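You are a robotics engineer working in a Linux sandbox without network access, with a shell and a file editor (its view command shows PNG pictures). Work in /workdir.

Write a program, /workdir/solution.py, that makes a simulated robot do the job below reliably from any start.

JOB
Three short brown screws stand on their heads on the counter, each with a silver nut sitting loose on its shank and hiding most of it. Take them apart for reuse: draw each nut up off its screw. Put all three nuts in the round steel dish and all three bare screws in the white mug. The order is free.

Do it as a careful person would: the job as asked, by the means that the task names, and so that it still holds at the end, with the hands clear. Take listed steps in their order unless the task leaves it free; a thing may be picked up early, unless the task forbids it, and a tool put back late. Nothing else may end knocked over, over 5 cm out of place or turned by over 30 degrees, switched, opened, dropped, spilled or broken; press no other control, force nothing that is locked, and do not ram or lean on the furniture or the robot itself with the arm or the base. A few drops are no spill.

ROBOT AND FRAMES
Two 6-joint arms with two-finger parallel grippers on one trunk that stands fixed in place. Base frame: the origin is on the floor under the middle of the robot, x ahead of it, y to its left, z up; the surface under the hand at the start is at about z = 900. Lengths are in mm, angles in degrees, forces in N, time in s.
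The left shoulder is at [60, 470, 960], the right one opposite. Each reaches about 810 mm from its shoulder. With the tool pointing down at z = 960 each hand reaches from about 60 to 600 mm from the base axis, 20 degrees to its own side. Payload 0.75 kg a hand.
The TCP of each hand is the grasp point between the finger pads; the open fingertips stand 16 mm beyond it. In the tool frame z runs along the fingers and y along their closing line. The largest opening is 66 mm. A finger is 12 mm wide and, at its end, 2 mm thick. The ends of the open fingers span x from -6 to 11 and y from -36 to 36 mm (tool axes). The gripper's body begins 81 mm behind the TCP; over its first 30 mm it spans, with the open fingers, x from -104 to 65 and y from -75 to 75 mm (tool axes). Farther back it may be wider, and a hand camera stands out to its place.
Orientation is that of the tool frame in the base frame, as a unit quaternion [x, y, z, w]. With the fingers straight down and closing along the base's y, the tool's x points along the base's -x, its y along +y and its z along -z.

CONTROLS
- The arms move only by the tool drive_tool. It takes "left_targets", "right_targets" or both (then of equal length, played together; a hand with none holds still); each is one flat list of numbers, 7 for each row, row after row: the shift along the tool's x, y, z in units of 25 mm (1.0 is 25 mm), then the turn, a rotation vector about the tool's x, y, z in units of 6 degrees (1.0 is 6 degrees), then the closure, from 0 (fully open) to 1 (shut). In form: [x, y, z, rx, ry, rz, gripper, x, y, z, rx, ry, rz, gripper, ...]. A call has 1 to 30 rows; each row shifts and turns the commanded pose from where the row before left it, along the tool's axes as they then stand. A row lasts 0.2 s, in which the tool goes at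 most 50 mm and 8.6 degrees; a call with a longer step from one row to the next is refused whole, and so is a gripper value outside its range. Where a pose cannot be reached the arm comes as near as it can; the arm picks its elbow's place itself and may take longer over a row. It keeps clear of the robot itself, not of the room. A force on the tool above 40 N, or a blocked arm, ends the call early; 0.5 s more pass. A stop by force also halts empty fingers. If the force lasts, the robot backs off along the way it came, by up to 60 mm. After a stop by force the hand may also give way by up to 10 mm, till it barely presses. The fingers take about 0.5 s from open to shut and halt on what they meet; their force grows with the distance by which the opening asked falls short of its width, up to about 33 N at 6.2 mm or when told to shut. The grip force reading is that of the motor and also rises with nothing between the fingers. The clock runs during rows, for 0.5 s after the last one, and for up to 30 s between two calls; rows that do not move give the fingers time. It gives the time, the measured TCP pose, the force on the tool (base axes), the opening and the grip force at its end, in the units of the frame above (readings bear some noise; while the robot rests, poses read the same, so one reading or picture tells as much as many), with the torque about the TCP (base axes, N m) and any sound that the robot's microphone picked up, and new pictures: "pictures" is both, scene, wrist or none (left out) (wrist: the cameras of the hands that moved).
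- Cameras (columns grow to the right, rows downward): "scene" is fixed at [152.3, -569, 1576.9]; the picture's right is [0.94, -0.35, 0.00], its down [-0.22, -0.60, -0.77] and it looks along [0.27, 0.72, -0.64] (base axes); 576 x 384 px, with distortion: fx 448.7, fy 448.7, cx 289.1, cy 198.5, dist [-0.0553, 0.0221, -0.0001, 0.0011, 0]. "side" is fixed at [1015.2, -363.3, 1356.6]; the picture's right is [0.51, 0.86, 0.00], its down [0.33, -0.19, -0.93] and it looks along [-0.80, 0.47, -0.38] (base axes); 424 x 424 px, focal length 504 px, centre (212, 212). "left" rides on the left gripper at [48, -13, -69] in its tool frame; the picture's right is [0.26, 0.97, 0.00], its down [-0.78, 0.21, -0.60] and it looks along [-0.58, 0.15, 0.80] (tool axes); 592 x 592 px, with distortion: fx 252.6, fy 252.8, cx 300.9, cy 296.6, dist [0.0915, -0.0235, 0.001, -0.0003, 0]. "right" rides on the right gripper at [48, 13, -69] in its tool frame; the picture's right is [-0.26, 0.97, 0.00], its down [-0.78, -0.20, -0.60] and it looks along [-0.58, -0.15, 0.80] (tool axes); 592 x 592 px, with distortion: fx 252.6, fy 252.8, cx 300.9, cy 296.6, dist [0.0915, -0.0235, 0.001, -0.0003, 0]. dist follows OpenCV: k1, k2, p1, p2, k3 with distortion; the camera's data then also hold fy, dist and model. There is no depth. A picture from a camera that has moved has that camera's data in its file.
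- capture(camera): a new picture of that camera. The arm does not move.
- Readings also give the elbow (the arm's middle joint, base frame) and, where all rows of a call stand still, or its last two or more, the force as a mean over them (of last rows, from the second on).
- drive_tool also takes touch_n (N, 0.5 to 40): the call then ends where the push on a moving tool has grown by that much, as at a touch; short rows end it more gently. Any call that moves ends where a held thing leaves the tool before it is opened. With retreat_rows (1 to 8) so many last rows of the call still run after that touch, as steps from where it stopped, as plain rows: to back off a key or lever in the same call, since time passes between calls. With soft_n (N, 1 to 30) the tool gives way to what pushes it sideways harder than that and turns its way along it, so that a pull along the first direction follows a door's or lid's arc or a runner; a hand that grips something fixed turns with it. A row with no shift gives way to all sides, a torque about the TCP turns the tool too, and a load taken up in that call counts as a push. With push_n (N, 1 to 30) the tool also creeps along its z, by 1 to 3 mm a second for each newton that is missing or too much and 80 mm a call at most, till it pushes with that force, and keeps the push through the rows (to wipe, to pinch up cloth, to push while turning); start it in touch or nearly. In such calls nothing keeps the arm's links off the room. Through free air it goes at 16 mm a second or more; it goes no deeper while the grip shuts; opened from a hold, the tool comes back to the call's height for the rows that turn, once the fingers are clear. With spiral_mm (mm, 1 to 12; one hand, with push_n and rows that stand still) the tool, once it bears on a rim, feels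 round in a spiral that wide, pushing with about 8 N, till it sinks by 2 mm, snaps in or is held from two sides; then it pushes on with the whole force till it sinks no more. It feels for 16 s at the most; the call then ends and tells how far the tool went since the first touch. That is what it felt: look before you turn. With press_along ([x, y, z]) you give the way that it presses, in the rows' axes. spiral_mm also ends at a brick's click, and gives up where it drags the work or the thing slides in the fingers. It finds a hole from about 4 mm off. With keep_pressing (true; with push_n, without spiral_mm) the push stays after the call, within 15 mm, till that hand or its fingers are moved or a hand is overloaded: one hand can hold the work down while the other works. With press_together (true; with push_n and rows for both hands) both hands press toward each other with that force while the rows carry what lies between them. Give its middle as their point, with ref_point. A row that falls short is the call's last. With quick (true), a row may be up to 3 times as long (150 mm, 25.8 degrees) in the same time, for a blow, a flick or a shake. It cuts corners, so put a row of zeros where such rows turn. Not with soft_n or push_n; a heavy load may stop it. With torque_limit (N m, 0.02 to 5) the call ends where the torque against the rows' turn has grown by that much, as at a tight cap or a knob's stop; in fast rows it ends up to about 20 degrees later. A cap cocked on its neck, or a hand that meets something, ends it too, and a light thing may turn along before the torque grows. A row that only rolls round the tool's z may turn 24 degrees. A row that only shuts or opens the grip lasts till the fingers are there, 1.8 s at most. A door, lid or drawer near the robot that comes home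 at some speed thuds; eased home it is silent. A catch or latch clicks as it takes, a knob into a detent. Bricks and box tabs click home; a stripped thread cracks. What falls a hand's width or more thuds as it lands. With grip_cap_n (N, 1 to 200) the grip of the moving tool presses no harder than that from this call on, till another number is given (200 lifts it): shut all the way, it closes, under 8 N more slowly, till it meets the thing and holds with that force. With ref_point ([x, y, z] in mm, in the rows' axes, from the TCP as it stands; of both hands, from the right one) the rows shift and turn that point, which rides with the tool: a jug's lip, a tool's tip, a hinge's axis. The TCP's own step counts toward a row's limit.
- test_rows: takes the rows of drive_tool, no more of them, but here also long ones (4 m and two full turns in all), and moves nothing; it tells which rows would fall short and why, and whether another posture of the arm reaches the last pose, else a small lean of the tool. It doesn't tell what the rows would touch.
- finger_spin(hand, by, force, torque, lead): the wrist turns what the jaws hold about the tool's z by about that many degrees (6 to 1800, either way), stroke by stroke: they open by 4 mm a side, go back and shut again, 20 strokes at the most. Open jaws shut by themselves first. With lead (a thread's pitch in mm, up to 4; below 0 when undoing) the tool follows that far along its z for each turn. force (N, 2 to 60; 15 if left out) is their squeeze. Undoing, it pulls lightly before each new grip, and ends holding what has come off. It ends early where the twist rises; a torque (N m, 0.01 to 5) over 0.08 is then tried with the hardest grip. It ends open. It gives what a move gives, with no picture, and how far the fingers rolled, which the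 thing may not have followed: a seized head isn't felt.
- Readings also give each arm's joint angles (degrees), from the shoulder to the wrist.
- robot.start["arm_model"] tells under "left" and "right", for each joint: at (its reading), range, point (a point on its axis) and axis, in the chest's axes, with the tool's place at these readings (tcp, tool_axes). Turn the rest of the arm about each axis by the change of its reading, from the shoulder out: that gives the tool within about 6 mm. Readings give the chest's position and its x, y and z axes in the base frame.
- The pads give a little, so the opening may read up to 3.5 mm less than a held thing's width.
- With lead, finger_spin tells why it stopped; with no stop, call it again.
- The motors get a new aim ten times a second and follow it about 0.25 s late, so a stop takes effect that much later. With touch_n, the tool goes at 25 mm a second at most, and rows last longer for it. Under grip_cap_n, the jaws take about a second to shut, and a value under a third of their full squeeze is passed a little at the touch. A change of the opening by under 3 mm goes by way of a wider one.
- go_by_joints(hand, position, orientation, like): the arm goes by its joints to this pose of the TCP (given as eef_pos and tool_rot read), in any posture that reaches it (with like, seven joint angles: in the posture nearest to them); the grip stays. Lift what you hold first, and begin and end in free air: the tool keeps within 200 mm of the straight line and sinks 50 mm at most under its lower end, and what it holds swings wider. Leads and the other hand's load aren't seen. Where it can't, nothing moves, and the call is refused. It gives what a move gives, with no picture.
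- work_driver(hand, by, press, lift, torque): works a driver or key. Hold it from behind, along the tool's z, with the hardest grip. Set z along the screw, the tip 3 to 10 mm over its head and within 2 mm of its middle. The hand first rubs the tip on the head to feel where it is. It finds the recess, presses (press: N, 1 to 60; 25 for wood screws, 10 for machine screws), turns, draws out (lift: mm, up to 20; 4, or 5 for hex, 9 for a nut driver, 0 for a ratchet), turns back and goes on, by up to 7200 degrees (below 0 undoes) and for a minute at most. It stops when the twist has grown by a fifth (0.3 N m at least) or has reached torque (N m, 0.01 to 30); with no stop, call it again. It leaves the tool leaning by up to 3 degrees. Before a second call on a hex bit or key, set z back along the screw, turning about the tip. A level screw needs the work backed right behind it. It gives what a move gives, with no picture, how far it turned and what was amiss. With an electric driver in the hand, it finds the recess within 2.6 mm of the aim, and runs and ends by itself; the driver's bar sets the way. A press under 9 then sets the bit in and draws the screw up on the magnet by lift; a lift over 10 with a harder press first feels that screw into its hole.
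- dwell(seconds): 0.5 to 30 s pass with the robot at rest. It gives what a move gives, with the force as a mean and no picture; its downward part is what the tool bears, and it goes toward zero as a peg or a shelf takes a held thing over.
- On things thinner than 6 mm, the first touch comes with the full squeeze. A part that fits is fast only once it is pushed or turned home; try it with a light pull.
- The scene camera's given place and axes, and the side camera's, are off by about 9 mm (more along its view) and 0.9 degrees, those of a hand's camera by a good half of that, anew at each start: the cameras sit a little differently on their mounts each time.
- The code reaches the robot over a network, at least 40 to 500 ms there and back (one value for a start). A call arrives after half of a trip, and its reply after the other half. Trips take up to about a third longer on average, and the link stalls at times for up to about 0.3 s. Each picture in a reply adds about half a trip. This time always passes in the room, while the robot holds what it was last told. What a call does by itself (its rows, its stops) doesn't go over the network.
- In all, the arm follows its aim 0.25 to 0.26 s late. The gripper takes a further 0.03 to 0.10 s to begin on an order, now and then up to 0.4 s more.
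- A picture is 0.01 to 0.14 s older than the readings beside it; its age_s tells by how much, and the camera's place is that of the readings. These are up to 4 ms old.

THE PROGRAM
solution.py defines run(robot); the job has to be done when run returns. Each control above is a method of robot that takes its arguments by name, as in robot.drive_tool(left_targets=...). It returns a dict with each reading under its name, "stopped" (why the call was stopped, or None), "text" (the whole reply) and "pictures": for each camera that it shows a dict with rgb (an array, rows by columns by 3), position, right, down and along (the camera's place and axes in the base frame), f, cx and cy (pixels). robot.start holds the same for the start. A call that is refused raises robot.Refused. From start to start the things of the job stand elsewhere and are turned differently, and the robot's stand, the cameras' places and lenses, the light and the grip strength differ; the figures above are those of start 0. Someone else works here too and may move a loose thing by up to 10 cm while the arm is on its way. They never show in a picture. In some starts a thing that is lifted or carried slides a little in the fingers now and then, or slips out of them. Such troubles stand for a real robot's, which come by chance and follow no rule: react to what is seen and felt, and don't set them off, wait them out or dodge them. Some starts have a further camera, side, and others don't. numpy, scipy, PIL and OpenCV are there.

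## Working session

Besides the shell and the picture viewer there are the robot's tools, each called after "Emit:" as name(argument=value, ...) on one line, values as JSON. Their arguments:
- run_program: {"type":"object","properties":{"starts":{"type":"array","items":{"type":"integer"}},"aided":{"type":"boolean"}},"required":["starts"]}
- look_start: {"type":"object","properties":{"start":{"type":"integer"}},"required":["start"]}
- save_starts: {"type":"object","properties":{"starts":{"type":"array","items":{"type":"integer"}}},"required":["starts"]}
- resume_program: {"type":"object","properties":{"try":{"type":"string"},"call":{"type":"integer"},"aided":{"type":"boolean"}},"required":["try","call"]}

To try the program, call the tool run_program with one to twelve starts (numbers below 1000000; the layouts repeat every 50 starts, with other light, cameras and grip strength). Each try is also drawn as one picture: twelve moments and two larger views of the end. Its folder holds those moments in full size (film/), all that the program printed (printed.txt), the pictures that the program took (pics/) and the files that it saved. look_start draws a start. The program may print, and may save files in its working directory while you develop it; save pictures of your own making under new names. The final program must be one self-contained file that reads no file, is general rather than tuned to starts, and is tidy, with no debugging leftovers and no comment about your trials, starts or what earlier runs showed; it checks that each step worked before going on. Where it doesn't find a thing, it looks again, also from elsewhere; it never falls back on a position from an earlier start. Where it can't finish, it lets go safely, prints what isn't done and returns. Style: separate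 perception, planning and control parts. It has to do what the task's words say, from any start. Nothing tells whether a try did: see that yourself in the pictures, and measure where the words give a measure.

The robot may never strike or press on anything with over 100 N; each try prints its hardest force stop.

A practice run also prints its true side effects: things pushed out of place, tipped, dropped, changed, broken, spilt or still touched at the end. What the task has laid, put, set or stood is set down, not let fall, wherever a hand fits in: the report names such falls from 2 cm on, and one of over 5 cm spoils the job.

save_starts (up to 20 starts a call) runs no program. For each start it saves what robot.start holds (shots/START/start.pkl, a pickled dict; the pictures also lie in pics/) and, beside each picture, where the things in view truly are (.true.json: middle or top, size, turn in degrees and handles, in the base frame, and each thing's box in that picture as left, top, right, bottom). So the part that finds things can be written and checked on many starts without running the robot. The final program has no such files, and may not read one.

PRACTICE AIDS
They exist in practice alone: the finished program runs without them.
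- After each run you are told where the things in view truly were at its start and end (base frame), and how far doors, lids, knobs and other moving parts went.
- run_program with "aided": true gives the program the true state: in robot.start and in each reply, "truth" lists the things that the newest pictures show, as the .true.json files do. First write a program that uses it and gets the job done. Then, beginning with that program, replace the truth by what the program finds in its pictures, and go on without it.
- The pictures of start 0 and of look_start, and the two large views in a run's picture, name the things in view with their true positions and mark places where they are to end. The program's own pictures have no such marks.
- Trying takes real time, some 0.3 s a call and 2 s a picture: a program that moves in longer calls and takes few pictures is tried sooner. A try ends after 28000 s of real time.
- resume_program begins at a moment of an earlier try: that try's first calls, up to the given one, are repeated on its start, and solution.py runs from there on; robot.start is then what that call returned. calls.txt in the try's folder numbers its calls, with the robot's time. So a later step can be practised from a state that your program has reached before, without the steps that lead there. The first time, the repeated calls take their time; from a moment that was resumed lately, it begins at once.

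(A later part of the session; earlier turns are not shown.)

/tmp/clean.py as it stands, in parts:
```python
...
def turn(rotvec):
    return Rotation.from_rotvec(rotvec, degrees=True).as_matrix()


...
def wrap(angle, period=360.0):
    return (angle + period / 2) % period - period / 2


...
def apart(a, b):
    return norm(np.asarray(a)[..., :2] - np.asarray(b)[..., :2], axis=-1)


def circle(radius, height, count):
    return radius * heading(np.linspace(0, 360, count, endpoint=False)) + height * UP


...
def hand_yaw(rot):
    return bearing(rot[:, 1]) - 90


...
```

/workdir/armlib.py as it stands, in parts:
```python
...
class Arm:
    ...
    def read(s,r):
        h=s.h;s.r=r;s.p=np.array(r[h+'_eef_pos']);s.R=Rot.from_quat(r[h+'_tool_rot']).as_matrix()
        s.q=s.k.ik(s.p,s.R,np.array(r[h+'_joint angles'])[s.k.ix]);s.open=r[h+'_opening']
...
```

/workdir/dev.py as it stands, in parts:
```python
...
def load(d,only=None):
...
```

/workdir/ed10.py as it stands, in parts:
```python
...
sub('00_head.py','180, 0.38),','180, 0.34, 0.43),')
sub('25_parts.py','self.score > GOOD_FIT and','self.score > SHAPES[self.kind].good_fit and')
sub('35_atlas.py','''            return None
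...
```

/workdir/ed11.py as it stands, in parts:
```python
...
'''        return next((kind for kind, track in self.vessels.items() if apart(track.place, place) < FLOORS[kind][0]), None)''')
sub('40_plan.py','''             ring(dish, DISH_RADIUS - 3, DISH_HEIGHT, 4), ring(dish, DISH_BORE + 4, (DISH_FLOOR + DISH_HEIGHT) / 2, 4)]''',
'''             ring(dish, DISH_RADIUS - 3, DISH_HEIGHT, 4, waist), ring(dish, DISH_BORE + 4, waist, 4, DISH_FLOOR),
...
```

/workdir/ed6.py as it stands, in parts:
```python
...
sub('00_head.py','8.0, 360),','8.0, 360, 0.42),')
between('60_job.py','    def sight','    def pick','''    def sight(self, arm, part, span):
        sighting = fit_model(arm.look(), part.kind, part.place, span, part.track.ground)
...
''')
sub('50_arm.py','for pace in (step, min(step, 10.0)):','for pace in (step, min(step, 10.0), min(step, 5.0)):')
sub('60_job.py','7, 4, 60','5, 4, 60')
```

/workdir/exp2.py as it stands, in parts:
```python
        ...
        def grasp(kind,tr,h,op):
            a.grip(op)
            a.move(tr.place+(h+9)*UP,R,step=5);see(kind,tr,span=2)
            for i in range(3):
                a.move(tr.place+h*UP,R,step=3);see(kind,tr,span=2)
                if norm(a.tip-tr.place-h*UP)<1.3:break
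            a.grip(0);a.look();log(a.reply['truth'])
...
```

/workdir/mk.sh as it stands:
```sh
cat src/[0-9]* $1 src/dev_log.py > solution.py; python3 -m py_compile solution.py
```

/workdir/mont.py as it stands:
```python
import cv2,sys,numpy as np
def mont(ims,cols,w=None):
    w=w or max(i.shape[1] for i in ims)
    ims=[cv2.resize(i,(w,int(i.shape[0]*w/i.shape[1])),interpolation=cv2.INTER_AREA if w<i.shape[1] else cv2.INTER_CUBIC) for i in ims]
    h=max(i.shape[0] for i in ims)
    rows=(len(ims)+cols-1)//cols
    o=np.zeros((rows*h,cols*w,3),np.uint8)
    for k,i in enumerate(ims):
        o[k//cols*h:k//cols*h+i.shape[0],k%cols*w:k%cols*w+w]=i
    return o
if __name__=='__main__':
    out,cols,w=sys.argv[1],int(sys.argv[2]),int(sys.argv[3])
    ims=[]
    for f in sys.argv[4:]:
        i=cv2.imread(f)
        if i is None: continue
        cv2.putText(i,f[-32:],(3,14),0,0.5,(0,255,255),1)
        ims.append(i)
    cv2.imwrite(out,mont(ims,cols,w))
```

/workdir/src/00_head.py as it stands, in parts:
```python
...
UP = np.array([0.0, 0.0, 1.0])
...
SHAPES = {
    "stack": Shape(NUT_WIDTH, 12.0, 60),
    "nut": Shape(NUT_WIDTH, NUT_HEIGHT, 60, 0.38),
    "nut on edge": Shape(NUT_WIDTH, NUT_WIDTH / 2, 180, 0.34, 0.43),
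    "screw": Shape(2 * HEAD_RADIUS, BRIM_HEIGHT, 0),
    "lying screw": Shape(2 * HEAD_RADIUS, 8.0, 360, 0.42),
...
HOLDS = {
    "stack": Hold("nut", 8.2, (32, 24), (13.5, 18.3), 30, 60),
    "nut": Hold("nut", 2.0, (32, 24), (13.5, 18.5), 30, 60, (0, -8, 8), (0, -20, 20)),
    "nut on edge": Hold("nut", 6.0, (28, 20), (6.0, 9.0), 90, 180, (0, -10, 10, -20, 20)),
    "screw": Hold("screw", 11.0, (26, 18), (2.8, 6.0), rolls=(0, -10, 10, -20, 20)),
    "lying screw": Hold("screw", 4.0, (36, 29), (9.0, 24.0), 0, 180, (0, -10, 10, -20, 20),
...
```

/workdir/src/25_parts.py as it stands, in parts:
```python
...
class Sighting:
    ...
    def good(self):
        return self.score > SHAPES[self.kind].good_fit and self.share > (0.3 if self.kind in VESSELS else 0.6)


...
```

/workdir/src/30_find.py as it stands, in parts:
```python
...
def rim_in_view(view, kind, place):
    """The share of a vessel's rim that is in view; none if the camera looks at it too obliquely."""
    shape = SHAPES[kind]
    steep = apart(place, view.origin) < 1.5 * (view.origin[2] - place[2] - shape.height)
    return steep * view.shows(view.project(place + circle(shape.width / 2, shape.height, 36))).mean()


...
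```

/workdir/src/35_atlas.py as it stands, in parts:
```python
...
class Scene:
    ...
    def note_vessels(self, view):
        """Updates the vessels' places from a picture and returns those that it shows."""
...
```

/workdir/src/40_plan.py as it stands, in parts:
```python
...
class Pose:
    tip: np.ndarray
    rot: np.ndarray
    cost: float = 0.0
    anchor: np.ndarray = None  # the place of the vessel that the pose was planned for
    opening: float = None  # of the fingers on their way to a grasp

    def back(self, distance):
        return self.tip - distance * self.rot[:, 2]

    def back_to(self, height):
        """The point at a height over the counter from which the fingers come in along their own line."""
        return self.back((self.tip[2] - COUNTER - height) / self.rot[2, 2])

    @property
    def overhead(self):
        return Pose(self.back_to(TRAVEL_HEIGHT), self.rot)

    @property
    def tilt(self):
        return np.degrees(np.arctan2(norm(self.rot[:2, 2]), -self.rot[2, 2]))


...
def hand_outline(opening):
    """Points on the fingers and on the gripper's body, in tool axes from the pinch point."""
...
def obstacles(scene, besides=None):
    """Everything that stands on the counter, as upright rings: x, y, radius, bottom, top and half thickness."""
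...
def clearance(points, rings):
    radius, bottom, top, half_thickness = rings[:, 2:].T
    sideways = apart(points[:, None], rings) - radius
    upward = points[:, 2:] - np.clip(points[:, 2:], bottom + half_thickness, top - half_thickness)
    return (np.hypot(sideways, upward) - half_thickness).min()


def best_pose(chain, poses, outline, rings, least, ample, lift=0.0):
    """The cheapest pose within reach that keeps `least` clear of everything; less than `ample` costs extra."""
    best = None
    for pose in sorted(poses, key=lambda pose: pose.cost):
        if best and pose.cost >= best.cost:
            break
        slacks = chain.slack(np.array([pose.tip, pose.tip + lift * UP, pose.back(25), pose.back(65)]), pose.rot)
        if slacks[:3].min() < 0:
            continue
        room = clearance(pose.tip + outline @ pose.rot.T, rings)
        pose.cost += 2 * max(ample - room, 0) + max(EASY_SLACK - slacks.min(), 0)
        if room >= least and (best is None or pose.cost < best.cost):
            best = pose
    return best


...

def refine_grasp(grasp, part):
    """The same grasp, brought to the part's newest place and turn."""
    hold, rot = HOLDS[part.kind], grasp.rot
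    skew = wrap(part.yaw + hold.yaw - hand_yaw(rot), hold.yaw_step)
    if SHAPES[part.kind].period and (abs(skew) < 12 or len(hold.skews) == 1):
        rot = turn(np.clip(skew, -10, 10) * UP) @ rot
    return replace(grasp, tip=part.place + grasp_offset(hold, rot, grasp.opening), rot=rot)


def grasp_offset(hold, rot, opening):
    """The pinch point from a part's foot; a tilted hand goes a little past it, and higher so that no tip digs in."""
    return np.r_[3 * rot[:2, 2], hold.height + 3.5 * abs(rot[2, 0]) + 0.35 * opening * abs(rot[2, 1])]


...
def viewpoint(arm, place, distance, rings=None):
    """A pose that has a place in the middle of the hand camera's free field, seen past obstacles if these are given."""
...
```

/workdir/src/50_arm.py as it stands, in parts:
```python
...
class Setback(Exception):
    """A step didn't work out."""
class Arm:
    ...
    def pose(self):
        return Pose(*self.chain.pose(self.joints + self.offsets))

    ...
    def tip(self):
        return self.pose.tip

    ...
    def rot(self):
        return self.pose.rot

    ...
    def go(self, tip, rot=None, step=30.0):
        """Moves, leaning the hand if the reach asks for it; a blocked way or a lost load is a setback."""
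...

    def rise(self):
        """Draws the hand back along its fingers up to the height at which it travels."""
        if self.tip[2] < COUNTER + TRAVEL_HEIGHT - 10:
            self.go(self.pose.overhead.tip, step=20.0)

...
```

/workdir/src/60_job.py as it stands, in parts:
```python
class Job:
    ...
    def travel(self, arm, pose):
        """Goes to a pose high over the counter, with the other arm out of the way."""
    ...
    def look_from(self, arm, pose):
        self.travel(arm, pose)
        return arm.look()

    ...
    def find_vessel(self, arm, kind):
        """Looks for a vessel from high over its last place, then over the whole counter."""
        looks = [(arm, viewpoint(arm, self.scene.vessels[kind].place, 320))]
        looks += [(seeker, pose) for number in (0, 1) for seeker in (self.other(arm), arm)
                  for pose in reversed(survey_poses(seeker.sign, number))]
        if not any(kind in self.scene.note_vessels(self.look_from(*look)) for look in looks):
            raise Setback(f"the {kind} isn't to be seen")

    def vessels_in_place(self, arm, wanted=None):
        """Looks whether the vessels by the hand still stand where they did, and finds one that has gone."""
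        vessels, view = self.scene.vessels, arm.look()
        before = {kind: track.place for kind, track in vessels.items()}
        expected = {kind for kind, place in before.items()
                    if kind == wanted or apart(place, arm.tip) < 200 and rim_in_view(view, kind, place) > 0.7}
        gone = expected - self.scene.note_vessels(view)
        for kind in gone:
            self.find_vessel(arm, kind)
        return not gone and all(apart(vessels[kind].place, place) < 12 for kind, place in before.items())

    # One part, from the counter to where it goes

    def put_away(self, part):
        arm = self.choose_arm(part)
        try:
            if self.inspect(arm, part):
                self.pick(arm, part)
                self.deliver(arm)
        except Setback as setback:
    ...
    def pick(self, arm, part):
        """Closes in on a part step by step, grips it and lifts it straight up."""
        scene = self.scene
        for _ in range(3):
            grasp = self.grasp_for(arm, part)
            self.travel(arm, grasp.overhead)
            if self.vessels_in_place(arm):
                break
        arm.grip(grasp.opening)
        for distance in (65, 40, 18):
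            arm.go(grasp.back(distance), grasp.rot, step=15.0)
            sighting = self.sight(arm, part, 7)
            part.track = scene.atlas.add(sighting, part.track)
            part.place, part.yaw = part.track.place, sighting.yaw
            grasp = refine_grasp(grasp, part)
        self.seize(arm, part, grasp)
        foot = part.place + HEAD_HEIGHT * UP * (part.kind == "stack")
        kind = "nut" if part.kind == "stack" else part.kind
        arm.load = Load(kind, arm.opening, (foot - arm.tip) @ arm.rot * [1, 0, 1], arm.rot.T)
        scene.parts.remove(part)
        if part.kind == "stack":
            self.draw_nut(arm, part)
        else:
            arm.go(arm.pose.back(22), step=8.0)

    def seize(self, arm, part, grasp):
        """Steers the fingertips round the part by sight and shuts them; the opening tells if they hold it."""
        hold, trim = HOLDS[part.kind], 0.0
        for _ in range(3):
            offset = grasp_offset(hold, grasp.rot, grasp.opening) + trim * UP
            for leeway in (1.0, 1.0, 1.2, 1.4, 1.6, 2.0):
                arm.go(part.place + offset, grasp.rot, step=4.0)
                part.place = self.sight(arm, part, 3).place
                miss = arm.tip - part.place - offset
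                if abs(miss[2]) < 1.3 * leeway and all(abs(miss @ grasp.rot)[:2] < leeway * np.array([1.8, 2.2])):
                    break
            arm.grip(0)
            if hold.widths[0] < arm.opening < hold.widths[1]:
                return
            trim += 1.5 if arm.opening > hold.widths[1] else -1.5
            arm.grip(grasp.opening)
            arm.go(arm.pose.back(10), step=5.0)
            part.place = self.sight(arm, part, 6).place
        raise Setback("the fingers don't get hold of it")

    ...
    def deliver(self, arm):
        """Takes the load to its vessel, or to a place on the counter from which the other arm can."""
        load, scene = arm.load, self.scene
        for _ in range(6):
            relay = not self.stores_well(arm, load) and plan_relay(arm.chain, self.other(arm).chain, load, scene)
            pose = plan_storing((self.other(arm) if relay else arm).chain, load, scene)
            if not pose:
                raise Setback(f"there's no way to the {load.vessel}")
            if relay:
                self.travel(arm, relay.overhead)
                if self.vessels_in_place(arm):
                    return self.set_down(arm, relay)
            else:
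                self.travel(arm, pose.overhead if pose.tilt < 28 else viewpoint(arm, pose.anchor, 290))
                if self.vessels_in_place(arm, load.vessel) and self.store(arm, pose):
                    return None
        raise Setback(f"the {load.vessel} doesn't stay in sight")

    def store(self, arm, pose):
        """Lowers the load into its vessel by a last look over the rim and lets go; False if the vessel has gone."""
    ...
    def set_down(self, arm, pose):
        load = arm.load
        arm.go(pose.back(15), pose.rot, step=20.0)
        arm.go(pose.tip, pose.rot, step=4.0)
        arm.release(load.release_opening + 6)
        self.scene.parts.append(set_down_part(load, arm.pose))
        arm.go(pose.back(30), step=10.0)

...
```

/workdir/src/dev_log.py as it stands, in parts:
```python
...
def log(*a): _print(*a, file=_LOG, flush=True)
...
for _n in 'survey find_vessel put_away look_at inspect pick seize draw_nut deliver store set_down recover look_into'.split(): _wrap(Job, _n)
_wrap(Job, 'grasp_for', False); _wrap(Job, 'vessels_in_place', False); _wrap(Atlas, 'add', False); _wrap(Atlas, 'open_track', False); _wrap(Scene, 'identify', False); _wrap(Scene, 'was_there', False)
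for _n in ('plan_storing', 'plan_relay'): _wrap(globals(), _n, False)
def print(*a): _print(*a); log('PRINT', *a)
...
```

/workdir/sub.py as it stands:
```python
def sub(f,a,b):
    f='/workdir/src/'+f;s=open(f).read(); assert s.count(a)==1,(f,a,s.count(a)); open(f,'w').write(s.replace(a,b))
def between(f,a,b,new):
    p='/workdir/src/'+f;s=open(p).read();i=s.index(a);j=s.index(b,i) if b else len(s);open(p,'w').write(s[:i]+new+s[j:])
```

```bash
cd /workdir && sed -n 462,493p runs/024_start400/log.txt | cut -c1-200; cat > t60.py <<'E'
from dev import *
start,V,M=load('runs/024_start400',[77,78,79,80,81,82,83,86])
for v in V:
    mug=np.array([410,-80,900.])
    rim=(mug+circle(43,80,24)-v.tip)@v.rot
    H=hand_outline(32)
    d=norm(rim[:,None]-H[None],axis=-1); i,j=np.unravel_index(d.argmin(),d.shape)
    print(v.n,v.tip,'nearest rim',rim[i],'hand',H[j],d.min())
print(np.round((mug+circle(43,80,24)-V[4].tip)@V[4].rot))
E
python3 t60.py
```

```text
> put_away . P(nut [546.2   7.2 899.7] sb0)
  = plan_storing R L(nut 16.0 [0. 0. 2.]) . -> Pose([501.8  69.3 922.2] yaw 51 tilt 35 cost 54 op None) cpu 0.1
  = plan_storing L L(nut 16.0 [0. 0. 2.]) . -> Pose([528.8  84.9 919.6] yaw -41 tilt 15 cost 17 op None) cpu 0.1
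> inspect . right P(nut [546.2   7.2 899.7] sb0)
> look_at . right . . P(nut [546.2   7.2 899.7] sb0)
   move r t 472.9 [ 514.5  -36.8 1015. ] err [ 0.2 -0.2 -1.5] F [-14.3, -14.2, -6.3] op 66.0  
   view 76 right
  = add . S(dish [512.1  92.1 891.6] 0.58) T([511.7  85.9 898.9] n17) -> T([511.7  85.9 898.9] n17) cpu 0.0 [-0.71 -0.09 -0.17  1.98 -1.67 -1.94  0.   -0.04 -0.1   0.03 -2.14  1.38]
      fit 76 nut near [550.   8. 900.] -> [547.5   7.8 898.1] score 0.58 share 1.00 yaw 21 [-0.02  0.23]
      fit 76 nut on edge near [550.   8. 900.] -> [544.1   3.6 898.1] score 0.57 share 1.00 yaw 117 [-0.24  0.18]
  = was_there . S(nut [547.5   7.8 898.1] 0.58) -> False cpu 0.0
  = identify . . P(nut [546.2   7.2 899.7] sb0) . . -> S(nut [547.5   7.8 898.1] 0.58) cpu 1.2
  = open_track . S(nut [547.5   7.8 898.1] 0.58) . -> T([546.8   7.1 899.7] n1) cpu 0.0
> pick . right P(nut [546.8   7.1 899.7] sb0)
  = grasp_for . right P(nut [546.8   7.1 899.7] sb0) -> Pose([547.1   9.  905.5] yaw -269 tilt 41 cost 106 op 32) cpu 0.1
   move r t 479.6 [ 533.3  -84.1 1015. ] err [-0.3 -0.1  0.3] F [-21.9, -11.0, -6.7] op 66.0  
   view 77 right
  = vessels_in_place . right -> True cpu 1.2
   grip r t 482.7 (32,) 32.0 0.0 [ 533.3  -84.  1015.6]  
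   move r t 485.8 [540.9 -32.9 954.8] err [0.7 0.6 0.3] F [-22.9, -16.1, -3.2] op 32.0  
   view 78 right
      fit 78 nut near [546.8   7.1 899.7] -> [547.4   7.1 900.9] score 0.47 share 1.00 yaw 60 [-0.3   0.18]
  = add . S(nut [547.4   7.1 900.9] 0.47) T([547.4   7.5 900.1] n2) -> T([547.4   7.5 900.1] n2) cpu 0.0 [-0.74 -0.09 -0.17  1.97 -1.67 -1.94  0.05  0.   -0.15 -0.07 -2.17  1.45]
   move r t 488.8 [543.4 -16.3 936.2] err [ 0.7 -1.   0.1] F [-21.6, -16.1, -2.3] op 32.0  
   view 79 right
      fit 79 nut near [547.4   7.5 900.1] -> [547.1   5.  901.9] score 0.44 share 1.00 yaw 49 [-0.2   0.17]
  = add . S(nut [547.1   5.  901.9] 0.44) T([547.    6.5 900.6] n3) -> T([547.    6.5 900.6] n3) cpu 0.0 [-0.72 -0.08 -0.18  1.98 -1.67 -1.94  0.07  0.02 -0.17 -0.12 -2.12  1.46]
   move r t 491.8 [543.7  -2.7 920. ] err [ 3.6 -2.5 10.7] F [21.8, 12.9, 5.8] op 32.0  
   view 80 right
      fit 80 nut near [547.    6.5 900.6] -> [545.2   2.8 902.3] score 0.45 share 1.00 yaw 51 [-0.3   0.17]
  = add . S(nut [545.2   2.8 902.3] 0.45) T([546.    5.3 900.9] n4) -> T([546.    5.3 900.9] n4) cpu 0.0 [-0.69 -0.07 -0.18  1.99 -1.67 -1.95  0.08  0.06 -0.24 -0.15 -1.99  1.44]
> seize . right P(nut [546.    5.3 900.9] sb0) Pose([546.6   7.2 906.7] yaw 81 tilt 41 cost 106 op 32)
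77 [ 533.01  -84.13 1015.35] nearest rim [19.53 85.71 14.46] hand [  8.52  25.04 -16.  ] 68.77721401671087
78 [541.61 -32.28 955.05] nearest rim [ 26.74  91.17 -72.75] hand [ 20.  77. -97.] 28.887636400973637
79 [544.14 -17.26 936.32] nearest rim [ 20.9   85.62 -90.41] hand [ 20.  77. -97.] 10.887635764697782
80 [547.31  -5.18 930.77] nearest rim [ 20.62  74.23 -98.58] hand [ 20.  77. -97.] 3.2531089089838447
81 [555.76   4.03 930.72] nearest rim [  19.69   85.97 -101.67] hand [ 20.  77. -97.] 10.118527303955938
82 [556.29   6.2  930.04] nearest rim [  20.77   86.27 -103.44] hand [ 20.  77. -97.] 11.313743913001572
83 [558.55   5.7  928.7 ] nearest rim [  20.34   87.59 -105.16] hand [ 20.  77. -97.] 13.370511937448402
86 [546.99   9.13 904.59] nearest rim [   7.45   77.15 -119.18] hand [   5.   77. -125.] 6.314727231208082
[[  35.   76. -114.]
 [  27.   80. -107.]
 [  20.   86. -102.]
 [  13.   94.  -98.]
 [   9.  104.  -95.]
 [   6.  115.  -95.]
 [   6.  126.  -97.]
 [   7.  137. -100.]
 [  11.  146. -106.]
 [  17.  153. -112.]
 [  24.  158. -119.]
 [  32.  160. -127.]
 [  40.  160. -134.]
 [  48.  156. -141.]
 [  56.  150. -147.]
 [  62.  141. -151.]
 [  67.  131. -153.]
 [  69.  121. -153.]
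 [  70.  110. -151.]
 [  68.   99. -148.]
 [  64.   90. -143.]
 [  59.   82. -136.]
 [  52.   78. -129.]
 [  44.   75. -121.]]
```

```bash
cd /workdir && cat > t61.py <<'E'
import glob,re,numpy as np
np.set_printoptions(suppress=True, linewidth=250, precision=1)
R={}
for f in sorted(glob.glob('runs/01[4-9]*/log.txt')+glob.glob('runs/02*/log.txt')):
    ph=None;k=0
    for n,l in enumerate(open(f)):
        if l.startswith('>'): ph=l.split()[1];k=0
        m=re.match(r'\s+move . t (\S+) \[(.*?)\] err \[(.*?)\]',l)
        if l.startswith('   grip') and ph=='seize': ph='after'
        if l.startswith('   grip') and ph=='store': ph='afterstore'
        if m:
            p=np.array(m[2].split(),float);e=np.array(m[3].split(),float)
            if p[2]<1000: R.setdefault((ph,min(k,3) if ph in('seize',) else 0),[]).append((np.linalg.norm(e),e[2],f.split('/')[1],n))
            k+=1
for k,v in R.items():
    a=np.array([x[:2] for x in v]);print(k,len(v),'norm',np.percentile(a[:,0],[50,90,99,99.9,100]),'z+',np.percentile(a[:,1],[50,90,99,99.9,100]),[(round(x[1]),x[2],x[3]) for x in sorted(v,key=lambda x:-x[1])[:7]])
E
python3 t61.py
```

```text
('pick', 0) 2891 norm [ 1.4  3.6  6.9 11.1 14.3] z+ [ 0.2  2.7  5.3  8.6 13.9] [(14, '023_start354', 309), (11, '024_start400', 488), (10, '023_start354', 197), (8, '019_start318', 135), (8, '017_start210', 499), (7, '023_start360', 238), (7, '022_start327', 175)]
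('seize', 0) 943 norm [ 1.2  2.5  4.7 21.5 25.9] z+ [ 0.1  1.7  4.1 20.8 24. ] [(24, '024_start400', 493), (21, '022_start325', 1058), (6, '015_start116', 133), (5, '014_start65', 789), (5, '024_start409', 1032), (5, '023_start351', 222), (5, '015_start116', 256)]
('draw_nut', 0) 440 norm [1.3 4.4 6.8 7.9 8.3] z+ [-0.6  0.8  3.   4.6  5.1] [(5, '017_start205', 297), (4, '021_start22', 400), (4, '017_start205', 88), (3, '014_start66', 665), (3, '015_start118', 268), (3, '021_start27', 476), (3, '020_start303', 256)]
('store', 0) 1648 norm [ 1.7  3.7  6.5  9.3 10. ] z+ [0.1 2.7 5.4 7.5 8.7] [(9, '021_start30', 240), (8, '016_start166', 103), (7, '016_start150', 106), (7, '017_start252', 226), (7, '019_start308', 177), (6, '016_start151', 232), (6, '016_start163', 106)]
('afterstore', 0) 275 norm [ 4.7  9.9 13.9 17.5 18.4] z+ [-4.6  0.5  2.4  4.1  4.5] [(4, '015_start112', 393), (3, '019_start316', 879), (3, '020_start305', 591), (2, '014_start65', 595), (2, '019_start308', 415), (2, '018_start269', 640), (2, '014_start62', 380)]
('after', 0) 1101 norm [ 2.   5.1  9.1 17.  21.4] z+ [-1.3  1.4  4.2  6.1  8.3] [(8, '018_start256', 1954), (6, '018_start256', 551), (6, '018_start264', 1201), (6, '018_start256', 579), (6, '018_start256', 1641), (5, '018_start256', 557), (5, '017_start208', 144)]
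('seize', 1) 328 norm [ 1.8  3.2  6.1 20.5 26.8] z+ [-0.7  1.5  4.5 19.  25. ] [(25, '024_start400', 496), (7, '024_start400', 639), (5, '015_start101', 140), (5, '024_start409', 1035), (3, '021_start24', 219), (3, '018_start258', 1087), (3, '019_start302', 323)]
('seize', 2) 164 norm [ 1.5  3.   7.5 23.7 26.3] z+ [-0.2  2.4  6.8 22.1 24.5] [(24, '024_start400', 499), (10, '017_start210', 569), (5, '015_start103', 261), (5, '016_start166', 211), (5, '017_start205', 414), (5, '023_start360', 764), (5, '017_start205', 225)]
('set_down', 0) 738 norm [ 2.1  7.  11.6 14.6 16.1] z+ [-0.5  1.9  5.2  8.3 11.6] [(12, '017_start205', 103), (7, '020_start305', 106), (7, '024_start400', 529), (6, '024_start412', 551), (6, '024_start412', 654), (5, '018_start257', 411), (5, '018_start269', 760)]
('seize', 3) 99 norm [ 1.9  5.  25.7 26.3 26.3] z+ [-0.1  4.1 23.5 23.6 23.6] [(24, '024_start400', 500), (24, '024_start400', 503), (23, '024_start400', 504), (22, '024_start400', 507), (5, '024_start409', 1041), (5, '024_start409', 1044), (5, '023_start360', 770)]
('find_vessel', 0) 18 norm [2.  4.6 5.5 5.6 5.6] z+ [-0.1  3.4  5.   5.2  5.2] [(5, '022_start331', 84), (4, '024_start400', 573), (3, '017_start206', 78), (3, '019_start306', 201), (3, '022_start331', 92), (2, '021_start31', 197), (0, '017_start206', 82)]
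('look_at', 0) 1 norm [55. 55. 55. 55. 55.] z+ [-45.9 -45.9 -45.9 -45.9 -45.9] [(-46, '019_start314', 107)]
```

```bash
cd /workdir && sed -n 1038,1068p runs/022_start325/log.txt | cut -c1-170; echo; sed -n 302,322p runs/023_start354/log.txt | cut -c1-150; echo;  sed -n 560,576p runs/017_start210/log.txt | cut -c1-150; echo; sed -n 100,112p runs/019_start314/log.txt | cut -c1-250
```

```text
  = identify . . P(nut [718. 376. 900.] sb0) . . -> S(nut on edge [724.5 386.9 902.1] 0.50) cpu 0.8
  = open_track . S(nut on edge [724.5 386.9 902.1] 0.50) . -> T([725.7 386.8 900.3] n1) cpu 0.0
> pick . left P(nut on edge [725.7 386.8 900.3] sb0)
  = grasp_for . left P(nut on edge [725.7 386.8 900.3] sb0) -> Pose([727.3 386.8 908.2] yaw 1 tilt 32 cost 33 op 28) cpu 0.0
   move l t 870.2 [ 660.5  385.7 1015. ] err [ 2.7  0.8 -3.7] F [26.8, -4.2, 5.9] op 66.1  
   view 165 left
  = vessels_in_place . left -> True cpu 1.3
   grip l t 872.7 (28,) 28.0 0.1 [ 663.   386.5 1011.5]  
   move l t 875.1 [692.8 386.2 963.3] err [-1.2 -0.9  4.4] F [-21.6, 2.6, -2.9] op 28.0  
   view 166 left
      fit 166 nut on edge near [725.7 386.8 900.3] -> [720.7 386.9 899.8] score 0.45 share 1.00 yaw 99 [-0.7  -0.01]
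  = add . S(nut on edge [720.7 386.9 899.8] 0.45) T([722.5 387.  899.8] n2) -> T([722.5 387.  899.8] n2) cpu 0.0 [ 1.31  0.3  -0.5  -1.87 -0.67 -0.88 -0.33 -0.21 -0.16  0
   move l t 877.7 [703.1 383.9 941.6] err [-1.2  1.3 -0.5] F [-22.3, 4.0, -3.0] op 28.0  
   view 167 left
      fit 167 nut on edge near [722.5 387.  899.8] -> [718.  387.  898.1] score 0.40 share 1.00 yaw 108 [-0.43  0.  ]
  = add . S(nut on edge [718.  387.  898.1] 0.40) T([719.5 387.  899.2] n3) -> T([719.5 387.  899.2] n3) cpu 0.0 [ 1.34  0.21 -0.38 -1.92 -0.64 -0.82 -0.28 -0.21 -0.17  0
   move l t 880.3 [712.  384.5 922.3] err [ 1.2 -1.   4.6] F [-26.9, 5.6, -1.0] op 28.0  
   view 168 left
      fit 168 nut on edge near [719.5 387.  899.2] -> [716.7 382.  897.8] score 0.40 share 1.00 yaw 119 [ 0.08 -0.03]
  = add . S(nut on edge [716.7 382.  897.8] 0.40) T([717.9 386.6 898. ] n4) -> T([717.9 386.6 898. ] n4) cpu 0.0 [ 1.35  0.06 -0.18 -1.93 -0.61 -0.77 -0.19 -0.21 -0.18  0
> seize . left P(nut on edge [717.9 386.6 898. ] sb0) Pose([719.3 387.4 905.9] yaw 28 tilt 32 cost 33 op 28)
   move l t 882.9 [719.3 387.4 905.9] err [ 3.7 -3.3 20.6] F [-24.8, 4.2, 8.9] op 27.7  
   view 169 left
      fit 169 nut on edge near [717.9 386.6 898. ] -> [717.  385.7 901. ] score 0.29 share 1.00 yaw 115 [0.38 0.  ]
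PRINT Setback with a nut on edge: it isn't where it was.
> recover . left
   move l t 886.2 [ 669.4  357.9 1015. ] err [  1.1   3.3 -29.7] F [26.1, -5.3, 2.7] op 28.0  
> put_away . P(nut on edge [717.9 386.6 898. ] sb1)
  = plan_storing L L(nut 16.0 [0. 0. 2.]) . -> Pose([560.6 130.1 919.8] yaw -37 tilt 15 cost 19 op None) cpu 0.1
> inspect . left P(nut on edge [717.9 386.6 898. ] sb1)
> look_at . left . . P(nut on edge [717.9 386.6 898. ] sb1)

  = identify . . P(screw [415.  -85.7 900. ] sb0) . . -> S(screw [414.9 -85.8 899.3] 0.67) cpu 0.7
  = open_track . S(screw [414.9 -85.8 899.3] 0.67) . -> T([414.8 -85.6 899.9] n1) cpu 0.0
> pick . left P(screw [414.8 -85.6 899.9] sb0)
  = grasp_for . left P(screw [414.8 -85.6 899.9] sb0) -> Pose([415.8 -86.5 912.5] yaw -42 tilt 28 cost 30 op 26) cpu 0.0
   move l t 341.3 [ 375.6  -49.7 1015. ] err [  0.7  -0.  -11.8] F [14.0, -27.5, 5.8] op 65.5  
   view 53 left
  = vessels_in_place . left -> True cpu 1.3
   grip l t 344.0 (26,) 25.5 0.1 [ 375.6  -49.  1003.5]  
   move l t 346.3 [393.3 -65.9 969.9] err [-0.8 -3.1 13.9] F [-4.3, 8.3, 1.5] op 25.5  
   view 54 left
      fit 54 screw near [414.8 -85.6 899.9] -> [413.1 -85.  901.2] score 0.63 share 1.00 yaw 0 [-1.02 -0.31]
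  = add . S(screw [413.1 -85.  901.2] 0.63) T([414.  -85.2 900.1] n2) -> T([414.  -85.2 900.1] n2) cpu 0.0 [-0.77 -0.13 -0.05  2.4   0.54 -4.5  -0.02 
   move l t 349.0 [401.2 -73.5 948. ] err [ 0.7  0.3 -0.6] F [-5.6, 8.2, 1.4] op 25.5  
   view 55 left
      fit 55 screw near [414.  -85.2 900.1] -> [412.2 -85.2 900.9] score 0.63 share 1.00 yaw 0 [-0.95 -0.29]
  = add . S(screw [412.2 -85.2 900.9] 0.63) T([413.1 -85.1 900.2] n3) -> T([413.1 -85.1 900.2] n3) cpu 0.0 [-0.81 -0.12 -0.07  2.52  0.62 -4.47  0.   
   move l t 351.5 [407.9 -80.4 928.7] err [-0.9  1.3 -2.5] F [-13.8, 22.9, -2.2] op 25.5  
   view 56 left
      fit 56 screw near [413.1 -85.1 900.2] -> [413.3 -85.8 899. ] score 0.62 share 1.00 yaw 0 [-0.75 -0.24]
  = add . S(screw [413.3 -85.8 899. ] 0.62) T([413.1 -85.3 899.8] n4) -> T([413.1 -85.3 899.8] n4) cpu 0.0 [-0.83 -0.15 -0.05  2.56  0.64 -4.45  0.02 
> seize . left P(screw [413.1 -85.3 899.8] sb0) Pose([414.2 -86.3 912.5] yaw -42 tilt 28 cost 30 op 26)

   view 95 right
      fit 95 screw near [366.8  61.4 901.2] -> [366.9  61.3 901.9] score 0.67 share 1.00 yaw 0 [-0.81 -0.34]
  = add . S(screw [366.9  61.3 901.9] 0.67) T([367.   61.5 901.5] n4) -> T([367.   61.5 901.5] n4) cpu 0.0 [-1.05  0.2  -0.28  3.7   0.79 -0.4   0.2  
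> seize . right P(screw [367.   61.5 901.5] sb0) .
   move r t 667.3 [367.   61.5 913.4] err [ 0.8  2.3 -3.7] F [6.5, 11.8, 5.9] op 25.8  
   view 96 right
      fit 96 screw near [367.   61.5 901.5] -> [368.   63.2 900.5] score 0.75 share 1.00 yaw 0 [-1.17 -0.38]
   move r t 669.9 [368.   63.2 912.5] err [-0.8 -2.1 -1.5] F [2.1, 4.7, -7.8] op 25.8  
   view 97 right
      fit 97 screw near [368.   63.2 900.5] -> [368.6  62.8 899.6] score 0.76 share 1.00 yaw 0 [-1.07 -0.37]
   move r t 672.5 [368.6  62.8 911.6] err [1.8 2.9 9.5] F [-17.4, -27.1, -5.1] op 25.8  
   view 98 right
      fit 98 screw near [368.6  62.8 899.6] -> [367.3  61.9 901.5] score 0.74 share 1.00 yaw 0 [-1.41 -0.42]
   move r t 675.4 [367.3  61.9 913.5] err [ 1.9 -0.7 -0.9] F [19.0, 33.1, 3.1] op 25.8  
   view 99 right
      fit 99 screw near [367.3  61.9 901.5] -> [368.4  62.5 900. ] score 0.74 share 1.00 yaw 0 [-1.16 -0.36]
   grip r t 677.8 (0,) 4.1 21.3 [369.3  61.  913.1]  

   grip r t 118.5 (25,) 25.2 0.1 [ 590.5 -134.5  909.8]  
   move r t 120.3 [ 594.5 -156.5  930. ] err [ -0.9  -0.8 -10.4] F [-7.7, -0.5, -9.4] op 25.2  
> put_away . P(nut [ 605.1 -195.1  900. ] sb1)
  = plan_storing R L(nut 16.0 [0. 0. 2.]) . -> Pose([375.9  10.8 918.1] yaw 57 tilt 10 cost 10 op None) cpu 0.0
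> inspect . right P(nut [ 605.1 -195.1  900. ] sb1)
> look_at . right . . P(nut [ 605.1 -195.1  900. ] sb1)
   move r t 122.1 [ 609.5 -253.9 1015. ] err [-15.3  92.9 -86.2] F [-34.0, -8.8, -3.9] op 25.2 stopped in row 4 (right hand): the force on the tool passed its limit at 40 N (the readings are from after the stop); the commanded pose is now the measure
   move r t 123.5 [ 609.5 -253.9 1015. ] err [-14.8  81.9 -88.6] F [-33.5, -8.4, -3.6] op 25.2 stopped in row 5 (right hand): the force on the tool passed its limit at 40 N (the readings are from after the stop); the commanded pose is now the measure
   move r t 125.4 [ 602.1 -213.   970.7] err [ -5.5  29.8 -45.9] F [-6.9, -2.2, -0.6] op 25.2 stopped in row 7 (right hand): the force on the tool passed its limit at 40 N (the readings are from after the stop); the commanded pose is now the measured
   move r t 125.4 [ 609.5 -253.9 1015. ] err [-12.9  70.8 -90.2] F [-6.9, -2.2, -0.6] op 25.2 stopped in row 7 (right hand): the force on the tool passed its limit at 40 N (the readings are from after the stop); the commanded pose is now the measured
PRINT Setback with a nut: the arm was stopped on its way.
> recover . right
   move r t 128.4 [ 609.5 -276.  1015. ] err [ 0.7  1.1 -7.1] F [36.0, 2.0, 5.8] op 25.2  
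```

```bash
cd /workdir && for d in runs/024_*; do echo "== $d"; sort $d/printed.txt | uniq -c; done; cat > t62.py <<'E'
import glob,re,numpy as np
np.set_printoptions(suppress=True, linewidth=250, precision=2)
R={}
for f in sorted(glob.glob('runs/019*/log.txt')+glob.glob('runs/02*/log.txt')):
    for n,l in enumerate(open(f)):
        m=re.match(r'\s+fit \d+ (dish|mug) .*score (\S+) share (\S+)',l)
        if m: R.setdefault(m[1],[]).append((float(m[2]),float(m[3]),f.split('/')[1],n))
for k,v in R.items():
    a=np.array([x[:2] for x in v]);print(k,len(v),np.percentile(a,[0,1,5,50],axis=0).T,sorted(v)[:8],sorted(v,key=lambda x:x[1])[:8],sep='\n')
E
python3 t62.py; grep -n -B14 -m1 "> find_vessel" runs/024_start412/log.txt | cut -c1-170
```

```text
== runs/024_start400
      1 All screws are in the mug.
      1 Not done: only 2 of 3 nuts are known to be in the dish.
     12 Setback with a nut: there's no room to take it.
== runs/024_start403
      1 All screws are in the mug.
      1 Not done: only 2 of 3 nuts are known to be in the dish.
== runs/024_start406
      1 All nuts are in the dish.
      1 All screws are in the mug.
== runs/024_start409
      1 All screws are in the mug.
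      1 Not done: only 2 of 3 nuts are known to be in the dish.
      8 Setback with a nut: there's no room to take it.
== runs/024_start412
      1 All screws are in the mug.
      1 Not done: only 2 of 3 nuts are known to be in the dish.
      2 Setback with a nut: the dish doesn't stay in sight.
== runs/024_start415
      1 All screws are in the mug.
      1 Not done: only 2 of 3 nuts are known to be in the dish.
dish
310
[[0.5  0.52 0.57 0.65]
 [0.33 0.35 0.42 0.54]]
[(0.5, 0.35, '024_start412', 720), (0.5, 0.56, '023_start353', 158), (0.51, 0.62, '023_start356', 901), (0.52, 0.71, '023_start353', 315), (0.53, 0.34, '024_start412', 713), (0.53, 0.54, '023_start353', 151), (0.53, 0.56, '023_start356', 908), (0.53, 0.64, '023_start353', 308)]
[(0.57, 0.33, '022_start326', 141), (0.53, 0.34, '024_start412', 713), (0.64, 0.35, '022_start326', 584), (0.5, 0.35, '024_start412', 720), (0.74, 0.38, '021_start23', 364), (0.62, 0.38, '022_start326', 591), (0.68, 0.38, '022_start331', 287), (0.56, 0.39, '022_start326', 148)]
mug
344
[[0.57 0.61 0.63 0.71]
 [0.56 0.58 0.6  0.67]]
[(0.57, 0.6, '022_start326', 207), (0.6, 0.62, '022_start326', 200), (0.6, 0.62, '022_start326', 529), (0.61, 0.6, '023_start359', 214), (0.62, 0.58, '024_start400', 386), (0.62, 0.59, '023_start350', 497), (0.62, 0.6, '024_start400', 379), (0.62, 0.62, '021_start20', 292)]
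[(0.63, 0.56, '023_start350', 504), (0.69, 0.57, '020_start310', 772), (0.73, 0.57, '021_start23', 183), (0.7, 0.58, '019_start302', 797), (0.68, 0.58, '021_start23', 487), (0.71, 0.58, '021_start31', 233), (0.68, 0.58, '023_start352', 409), (0.72, 0.58, '023_start352', 652)]
483-> seize . left P(nut [314.1  76.5 899.9] sb0) Pose([314.1  75.1 903.5] yaw -92 tilt 28 cost 59 op 32)
484-   move l t 382.8 [314.1  75.1 903.5] err [-0.2  0.   0.5] F [-6.0, 9.2, 1.9] op 32.2  
485-   view 74 left
486-      fit 74 nut near [314.1  76.5 899.9] -> [314.4  75.3 898.9] score 0.50 share 1.00 yaw -1 [0.17 0.06]
487-   move l t 384.2 [314.3  73.9 902.5] err [-0.9 -0.   0.4] F [-7.6, 9.9, 0.5] op 32.2  
488-   view 75 left
489-      fit 75 nut near [314.4  75.3 898.9] -> [314.1  75.6 899.4] score 0.48 share 1.00 yaw -2 [0.15 0.02]
490-   grip l t 385.4 (0,) 15.2 33.4 [313.7  73.6 903. ]  
491-   move l t 387.0 [314.1  83.9 922.4] err [-0.2 -0.4 -4.3] F [9.7, -12.6, -3.6] op 15.2  
492-  = plan_storing L L(nut 15.2 [3.4 0.  2.2]) . -> Pose([326.5  23.5 920.4] yaw -62 tilt 0 cost 1 op None) cpu 0.0
493-  = plan_storing L L(nut 15.2 [3.4 0.  2.2]) . -> Pose([326.5  23.5 920.4] yaw -62 tilt 0 cost 1 op None) cpu 0.0
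494-   move l t 389.8 [ 316.7  134.6 1015. ] err [-0.2  0.7  1.3] F [1.5, -2.0, -7.7] op 15.2  
495-   move l t 392.8 [ 326.5   23.5 1015. ] err [ 1.1 -0.3  2.6] F [-15.0, 23.8, -11.2] op 15.2  
496-   view 76 left
497:> find_vessel . left dish
```

```bash
cd /workdir && cp -r src src_bak24 && cat > ed12.py <<'E'
from sub import *
between('60_job.py','    def vessels_in_place(','    # One part, from the counter','''    def approach(self, arm, pose, wanted=None):
        """Travels to a pose and looks whether the vessels near it still stand where they did; False if one has gone."""
        vessels, view = self.scene.vessels, self.look_from(arm, pose)
        before = {kind: track.place for kind, track in vessels.items()}
        expected = {kind for kind, place in before.items()
                    if kind == wanted or apart(place, arm.tip) < 200 and rim_in_view(view, kind, place) > 0.7}
        unseen = expected - self.scene.note_vessels(view)
        for kind in unseen:
            self.find_vessel(arm, kind)
        if any(apart(vessels[kind].place, place) > 12 for kind, place in before.items()):
            return False
        if unseen:
            self.travel(arm, pose)
        return True

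''')
sub('60_job.py','''            self.travel(arm, grasp.overhead)
            if self.vessels_in_place(arm):
                break
''','''            if self.approach(arm, grasp.overhead):
                break
        else:
            raise Setback("the things round it don't stay in place")
''')
sub('60_job.py','''            arm.go(grasp.back(distance), grasp.rot, step=15.0)
''','''            arm.lower(grasp.back(distance), grasp.rot, step=15.0)
''')
sub('60_job.py','refine_grasp(grasp, part)','refine_grasp(grasp, part, obstacles(scene, part))')
sub('60_job.py','arm.go(part.place + offset, grasp.rot, step=4.0)','arm.lower(part.place + offset, grasp.rot, step=4.0)')
between('60_job.py','''            if relay:
                self.travel(arm, relay.overhead)''','''        raise Setback(f"the {load.vessel} doesn't stay''','''            if relay:
                if self.approach(arm, relay.overhead):
                    return self.set_down(arm, relay)
            else:
                lookout = pose.overhead if pose.tilt < 28 else viewpoint(arm, pose.anchor, 290)
                if self.approach(arm, lookout, load.vessel) and self.store(arm, pose):
                    return None
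''')
sub('50_arm.py','''    def rise(self):
''','''    def lower(self, tip, rot, step):
        """Goes down among the things on the counter; a hand that stays far too high has come to rest on one."""
        self.go(tip, rot, step)
        if self.tip[2] > tip[2] + 16:
            raise Setback("something holds the hand up")

    def rise(self):
''')
between('40_plan.py','def refine_grasp(','def grasp_offset(','''def refine_grasp(grasp, part, rings):
    """The same grasp, brought to the part's newest place and, where there's room for that, to its newest turn."""
    hold, rots = HOLDS[part.kind], [grasp.rot]
    skew = wrap(part.yaw + hold.yaw - hand_yaw(grasp.rot), hold.yaw_step)
    if SHAPES[part.kind].period and (abs(skew) < 12 or len(hold.skews) == 1):
        rots.insert(0, turn(np.clip(skew, -10, 10) * UP) @ grasp.rot)
    poses = [replace(grasp, tip=part.place + grasp_offset(hold, rot, grasp.opening), rot=rot) for rot in rots]
    return max(poses, key=lambda pose: min(pose.clearance(hand_outline(pose.opening), rings), 4))


''')
sub('40_plan.py','''    @property
    def overhead(self):''','''    def clearance(self, outline, rings):
        return clearance(self.tip + outline @ self.rot.T, rings)

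    @property
    def overhead(self):''')
sub('40_plan.py','room = clearance(pose.tip + outline @ pose.rot.T, rings)','room = pose.clearance(outline, rings)')
sub('25_parts.py','self.share > (0.3 if','self.share > (0.2 if')
E
python3 ed12.py; grep -n vessels_in_place src/* exp*.py; sed -i "s/'vessels_in_place'/'approach'/" src/dev_log.py; awk 'length>120' src/[0-9]*; cat exp7.py exp9.py exp10.py
```

```text
src/dev_log.py:60:_wrap(Job, 'grasp_for', False); _wrap(Job, 'vessels_in_place', False); _wrap(Atlas, 'add', False); _wrap(Atlas, 'open_track', False); _wrap(Scene, 'identify', False); _wrap(Scene, 'was_there', False)
exp11.py:21:            if self.vessels_in_place(arm):
exp9.py:21:            if self.vessels_in_place(arm):
_travel = Job.travel
def run(robot):
    rng = np.random.default_rng(int(abs(robot.start['pictures']['left']['f']) * 1000)); dropped = []
    def travel(self, arm, pose):
        tip, rot = pose.tip, pose.rot
        piece = arm.load and HOLDS[arm.load.kind].takes
        if arm.load and arm.load.kind == piece and dropped.count(piece) < 1 and norm(tip - arm.tip) > 60 and rng.random() < .5:
            dropped.append(piece); arm.rise(); self.park(self.other(arm))
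            route = [arm.tip] + plan_route(arm.chain, arm.tip, tip, self.scene, arm.load); k = rng.integers(len(route) - 1)
            for w in route[1:k + 1]: arm.go(w, rot)
            w = route[k] + rng.uniform(.1, 1) * (route[k + 1] - route[k]); arm.go(w, rot)
            log('DROP', piece, w); arm.grip(30); arm.grip(0)
            arm.go(w + 25 * unit(route[k + 1] - route[k]))
        _travel(self, arm, pose)
    Job.travel = travel
    job = Job(robot)
    job.work()
    job.park_both(); job.report()
_deliver = Job.deliver
def run(robot):
    rng = np.random.default_rng(int(abs(robot.start['pictures']['left']['f']) * 1000)); planted = []
    def gap(S, p):
        m, d = (S.vessels[k].place for k in VESSELS); o = heading(HANDLE_DIRECTIONS[S.handle.argmax()])
        return apart(p, m) - 53, apart(p, d) - 84, min(apart(p, m + r * o) for r in (50, 57, 64)) + 6, min([p[0] - S.edge - 10] + [apart(p, q.place) - 20 for q in S.parts])
    def deliver(self, arm):
        S, load = self.scene, arm.load; piece = HOLDS[load.kind].takes
        if load.kind == piece and planted.count(piece) <= len(S.stored[load.vessel]):
            rings = obstacles(S); want = rng.choice([0, 0, 1, 2, 2]); tries = 0
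            for _ in range(100000):
                p = above(rng.uniform([250, -300], [680, 300]), 0); g = gap(S, p)
                if not (min(g) > 6 and g[want] < (26 if want == 2 else 16)): continue
                poses = [Pose(p + (load.overhang(rot) + 1.5) * UP, rot, cost) for rot, cost in attitudes(arm.chain, p, range(-90, 91, 15), range(-24, 46, 6), (0, -10, 10, -20, 20))]
                pose = best_pose(arm.chain, poses, np.vstack([hand_outline(load.release_opening + 6), *finger_outline(load.width), load.outline]), rings, 4.5, 8)
                tries += 1
                if tries % 6 == 0: want = rng.choice([0, 1, 2])
                if pose: break
            planted.append(piece); log('PLANT', piece, p, np.round(g), _short(pose))
            self.travel(arm, pose.overhead)
            if self.vessels_in_place(arm):
                self.set_down(arm, pose)
                for _ in range(1000):
                    q = p + heading(rng.uniform(0, 360)) * rng.uniform(50, 100)
                    if min(gap(S, q)) > 25: break
                part = S.parts[-1]; part.place = q; part.relayed = False; part.setbacks = 1
                return
        return _deliver(self, arm)
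    Job.deliver = deliver
    job = Job(robot)
    job.work()
    job.park_both(); job.report()
_draw, _deliver = Job.draw_nut, Job.deliver
def run(robot):
    rng = np.random.default_rng(int(abs(robot.start['pictures']['left']['f']) * 1000)); places = []; screws = []
    def draw_nut(self, arm, stack):
        if len(places) < 3 and all(apart(stack.place, p) > 30 for p in places):
            places.append(stack.place)
            self.scene.parts.append(Part("screw", above(stack.place, 0)))
            arm.go(arm.tip + 22 * UP, step=4.0)
            side = rng.uniform(1.5, 4.5) * heading(rng.uniform(0, 360))
            arm.go(arm.tip + rng.uniform(3, 25) * UP + side, step=10.0)
            log('DROP nut', arm.tip - stack.place); arm.grip(22); arm.grip(0)
            arm.go(arm.tip + 10 * UP, step=10.0)
        _draw(self, arm, stack)
    def deliver(self, arm):
        if arm.load.kind == 'screw' and len(screws) < 1 and rng.random() < .2:
            screws.append(1); arm.go(arm.tip + rng.uniform(5, 25) * UP, step=10.0)
            log('DROP screw', arm.tip); arm.grip(12); arm.grip(0)
            arm.go(arm.tip + 10 * UP, step=10.0)
        _deliver(self, arm)
    Job.draw_nut, Job.deliver = draw_nut, deliver
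    job = Job(robot)
    job.work()
    job.park_both(); job.report()
```

```bash
cd /workdir && python3 - <<'E'
from sub import *
sub('60_job.py',"doesn't stay in sight","doesn't stay in place")
for f in('exp9.py','exp11.py'):
    s=open(f).read().replace("            self.travel(arm, pose.overhead)\n            if self.vessels_in_place(arm):","            if self.approach(arm, pose.overhead):");open(f,'w').write(s)
E
sh mk.sh exp11.py
```

```text
(no output)
```

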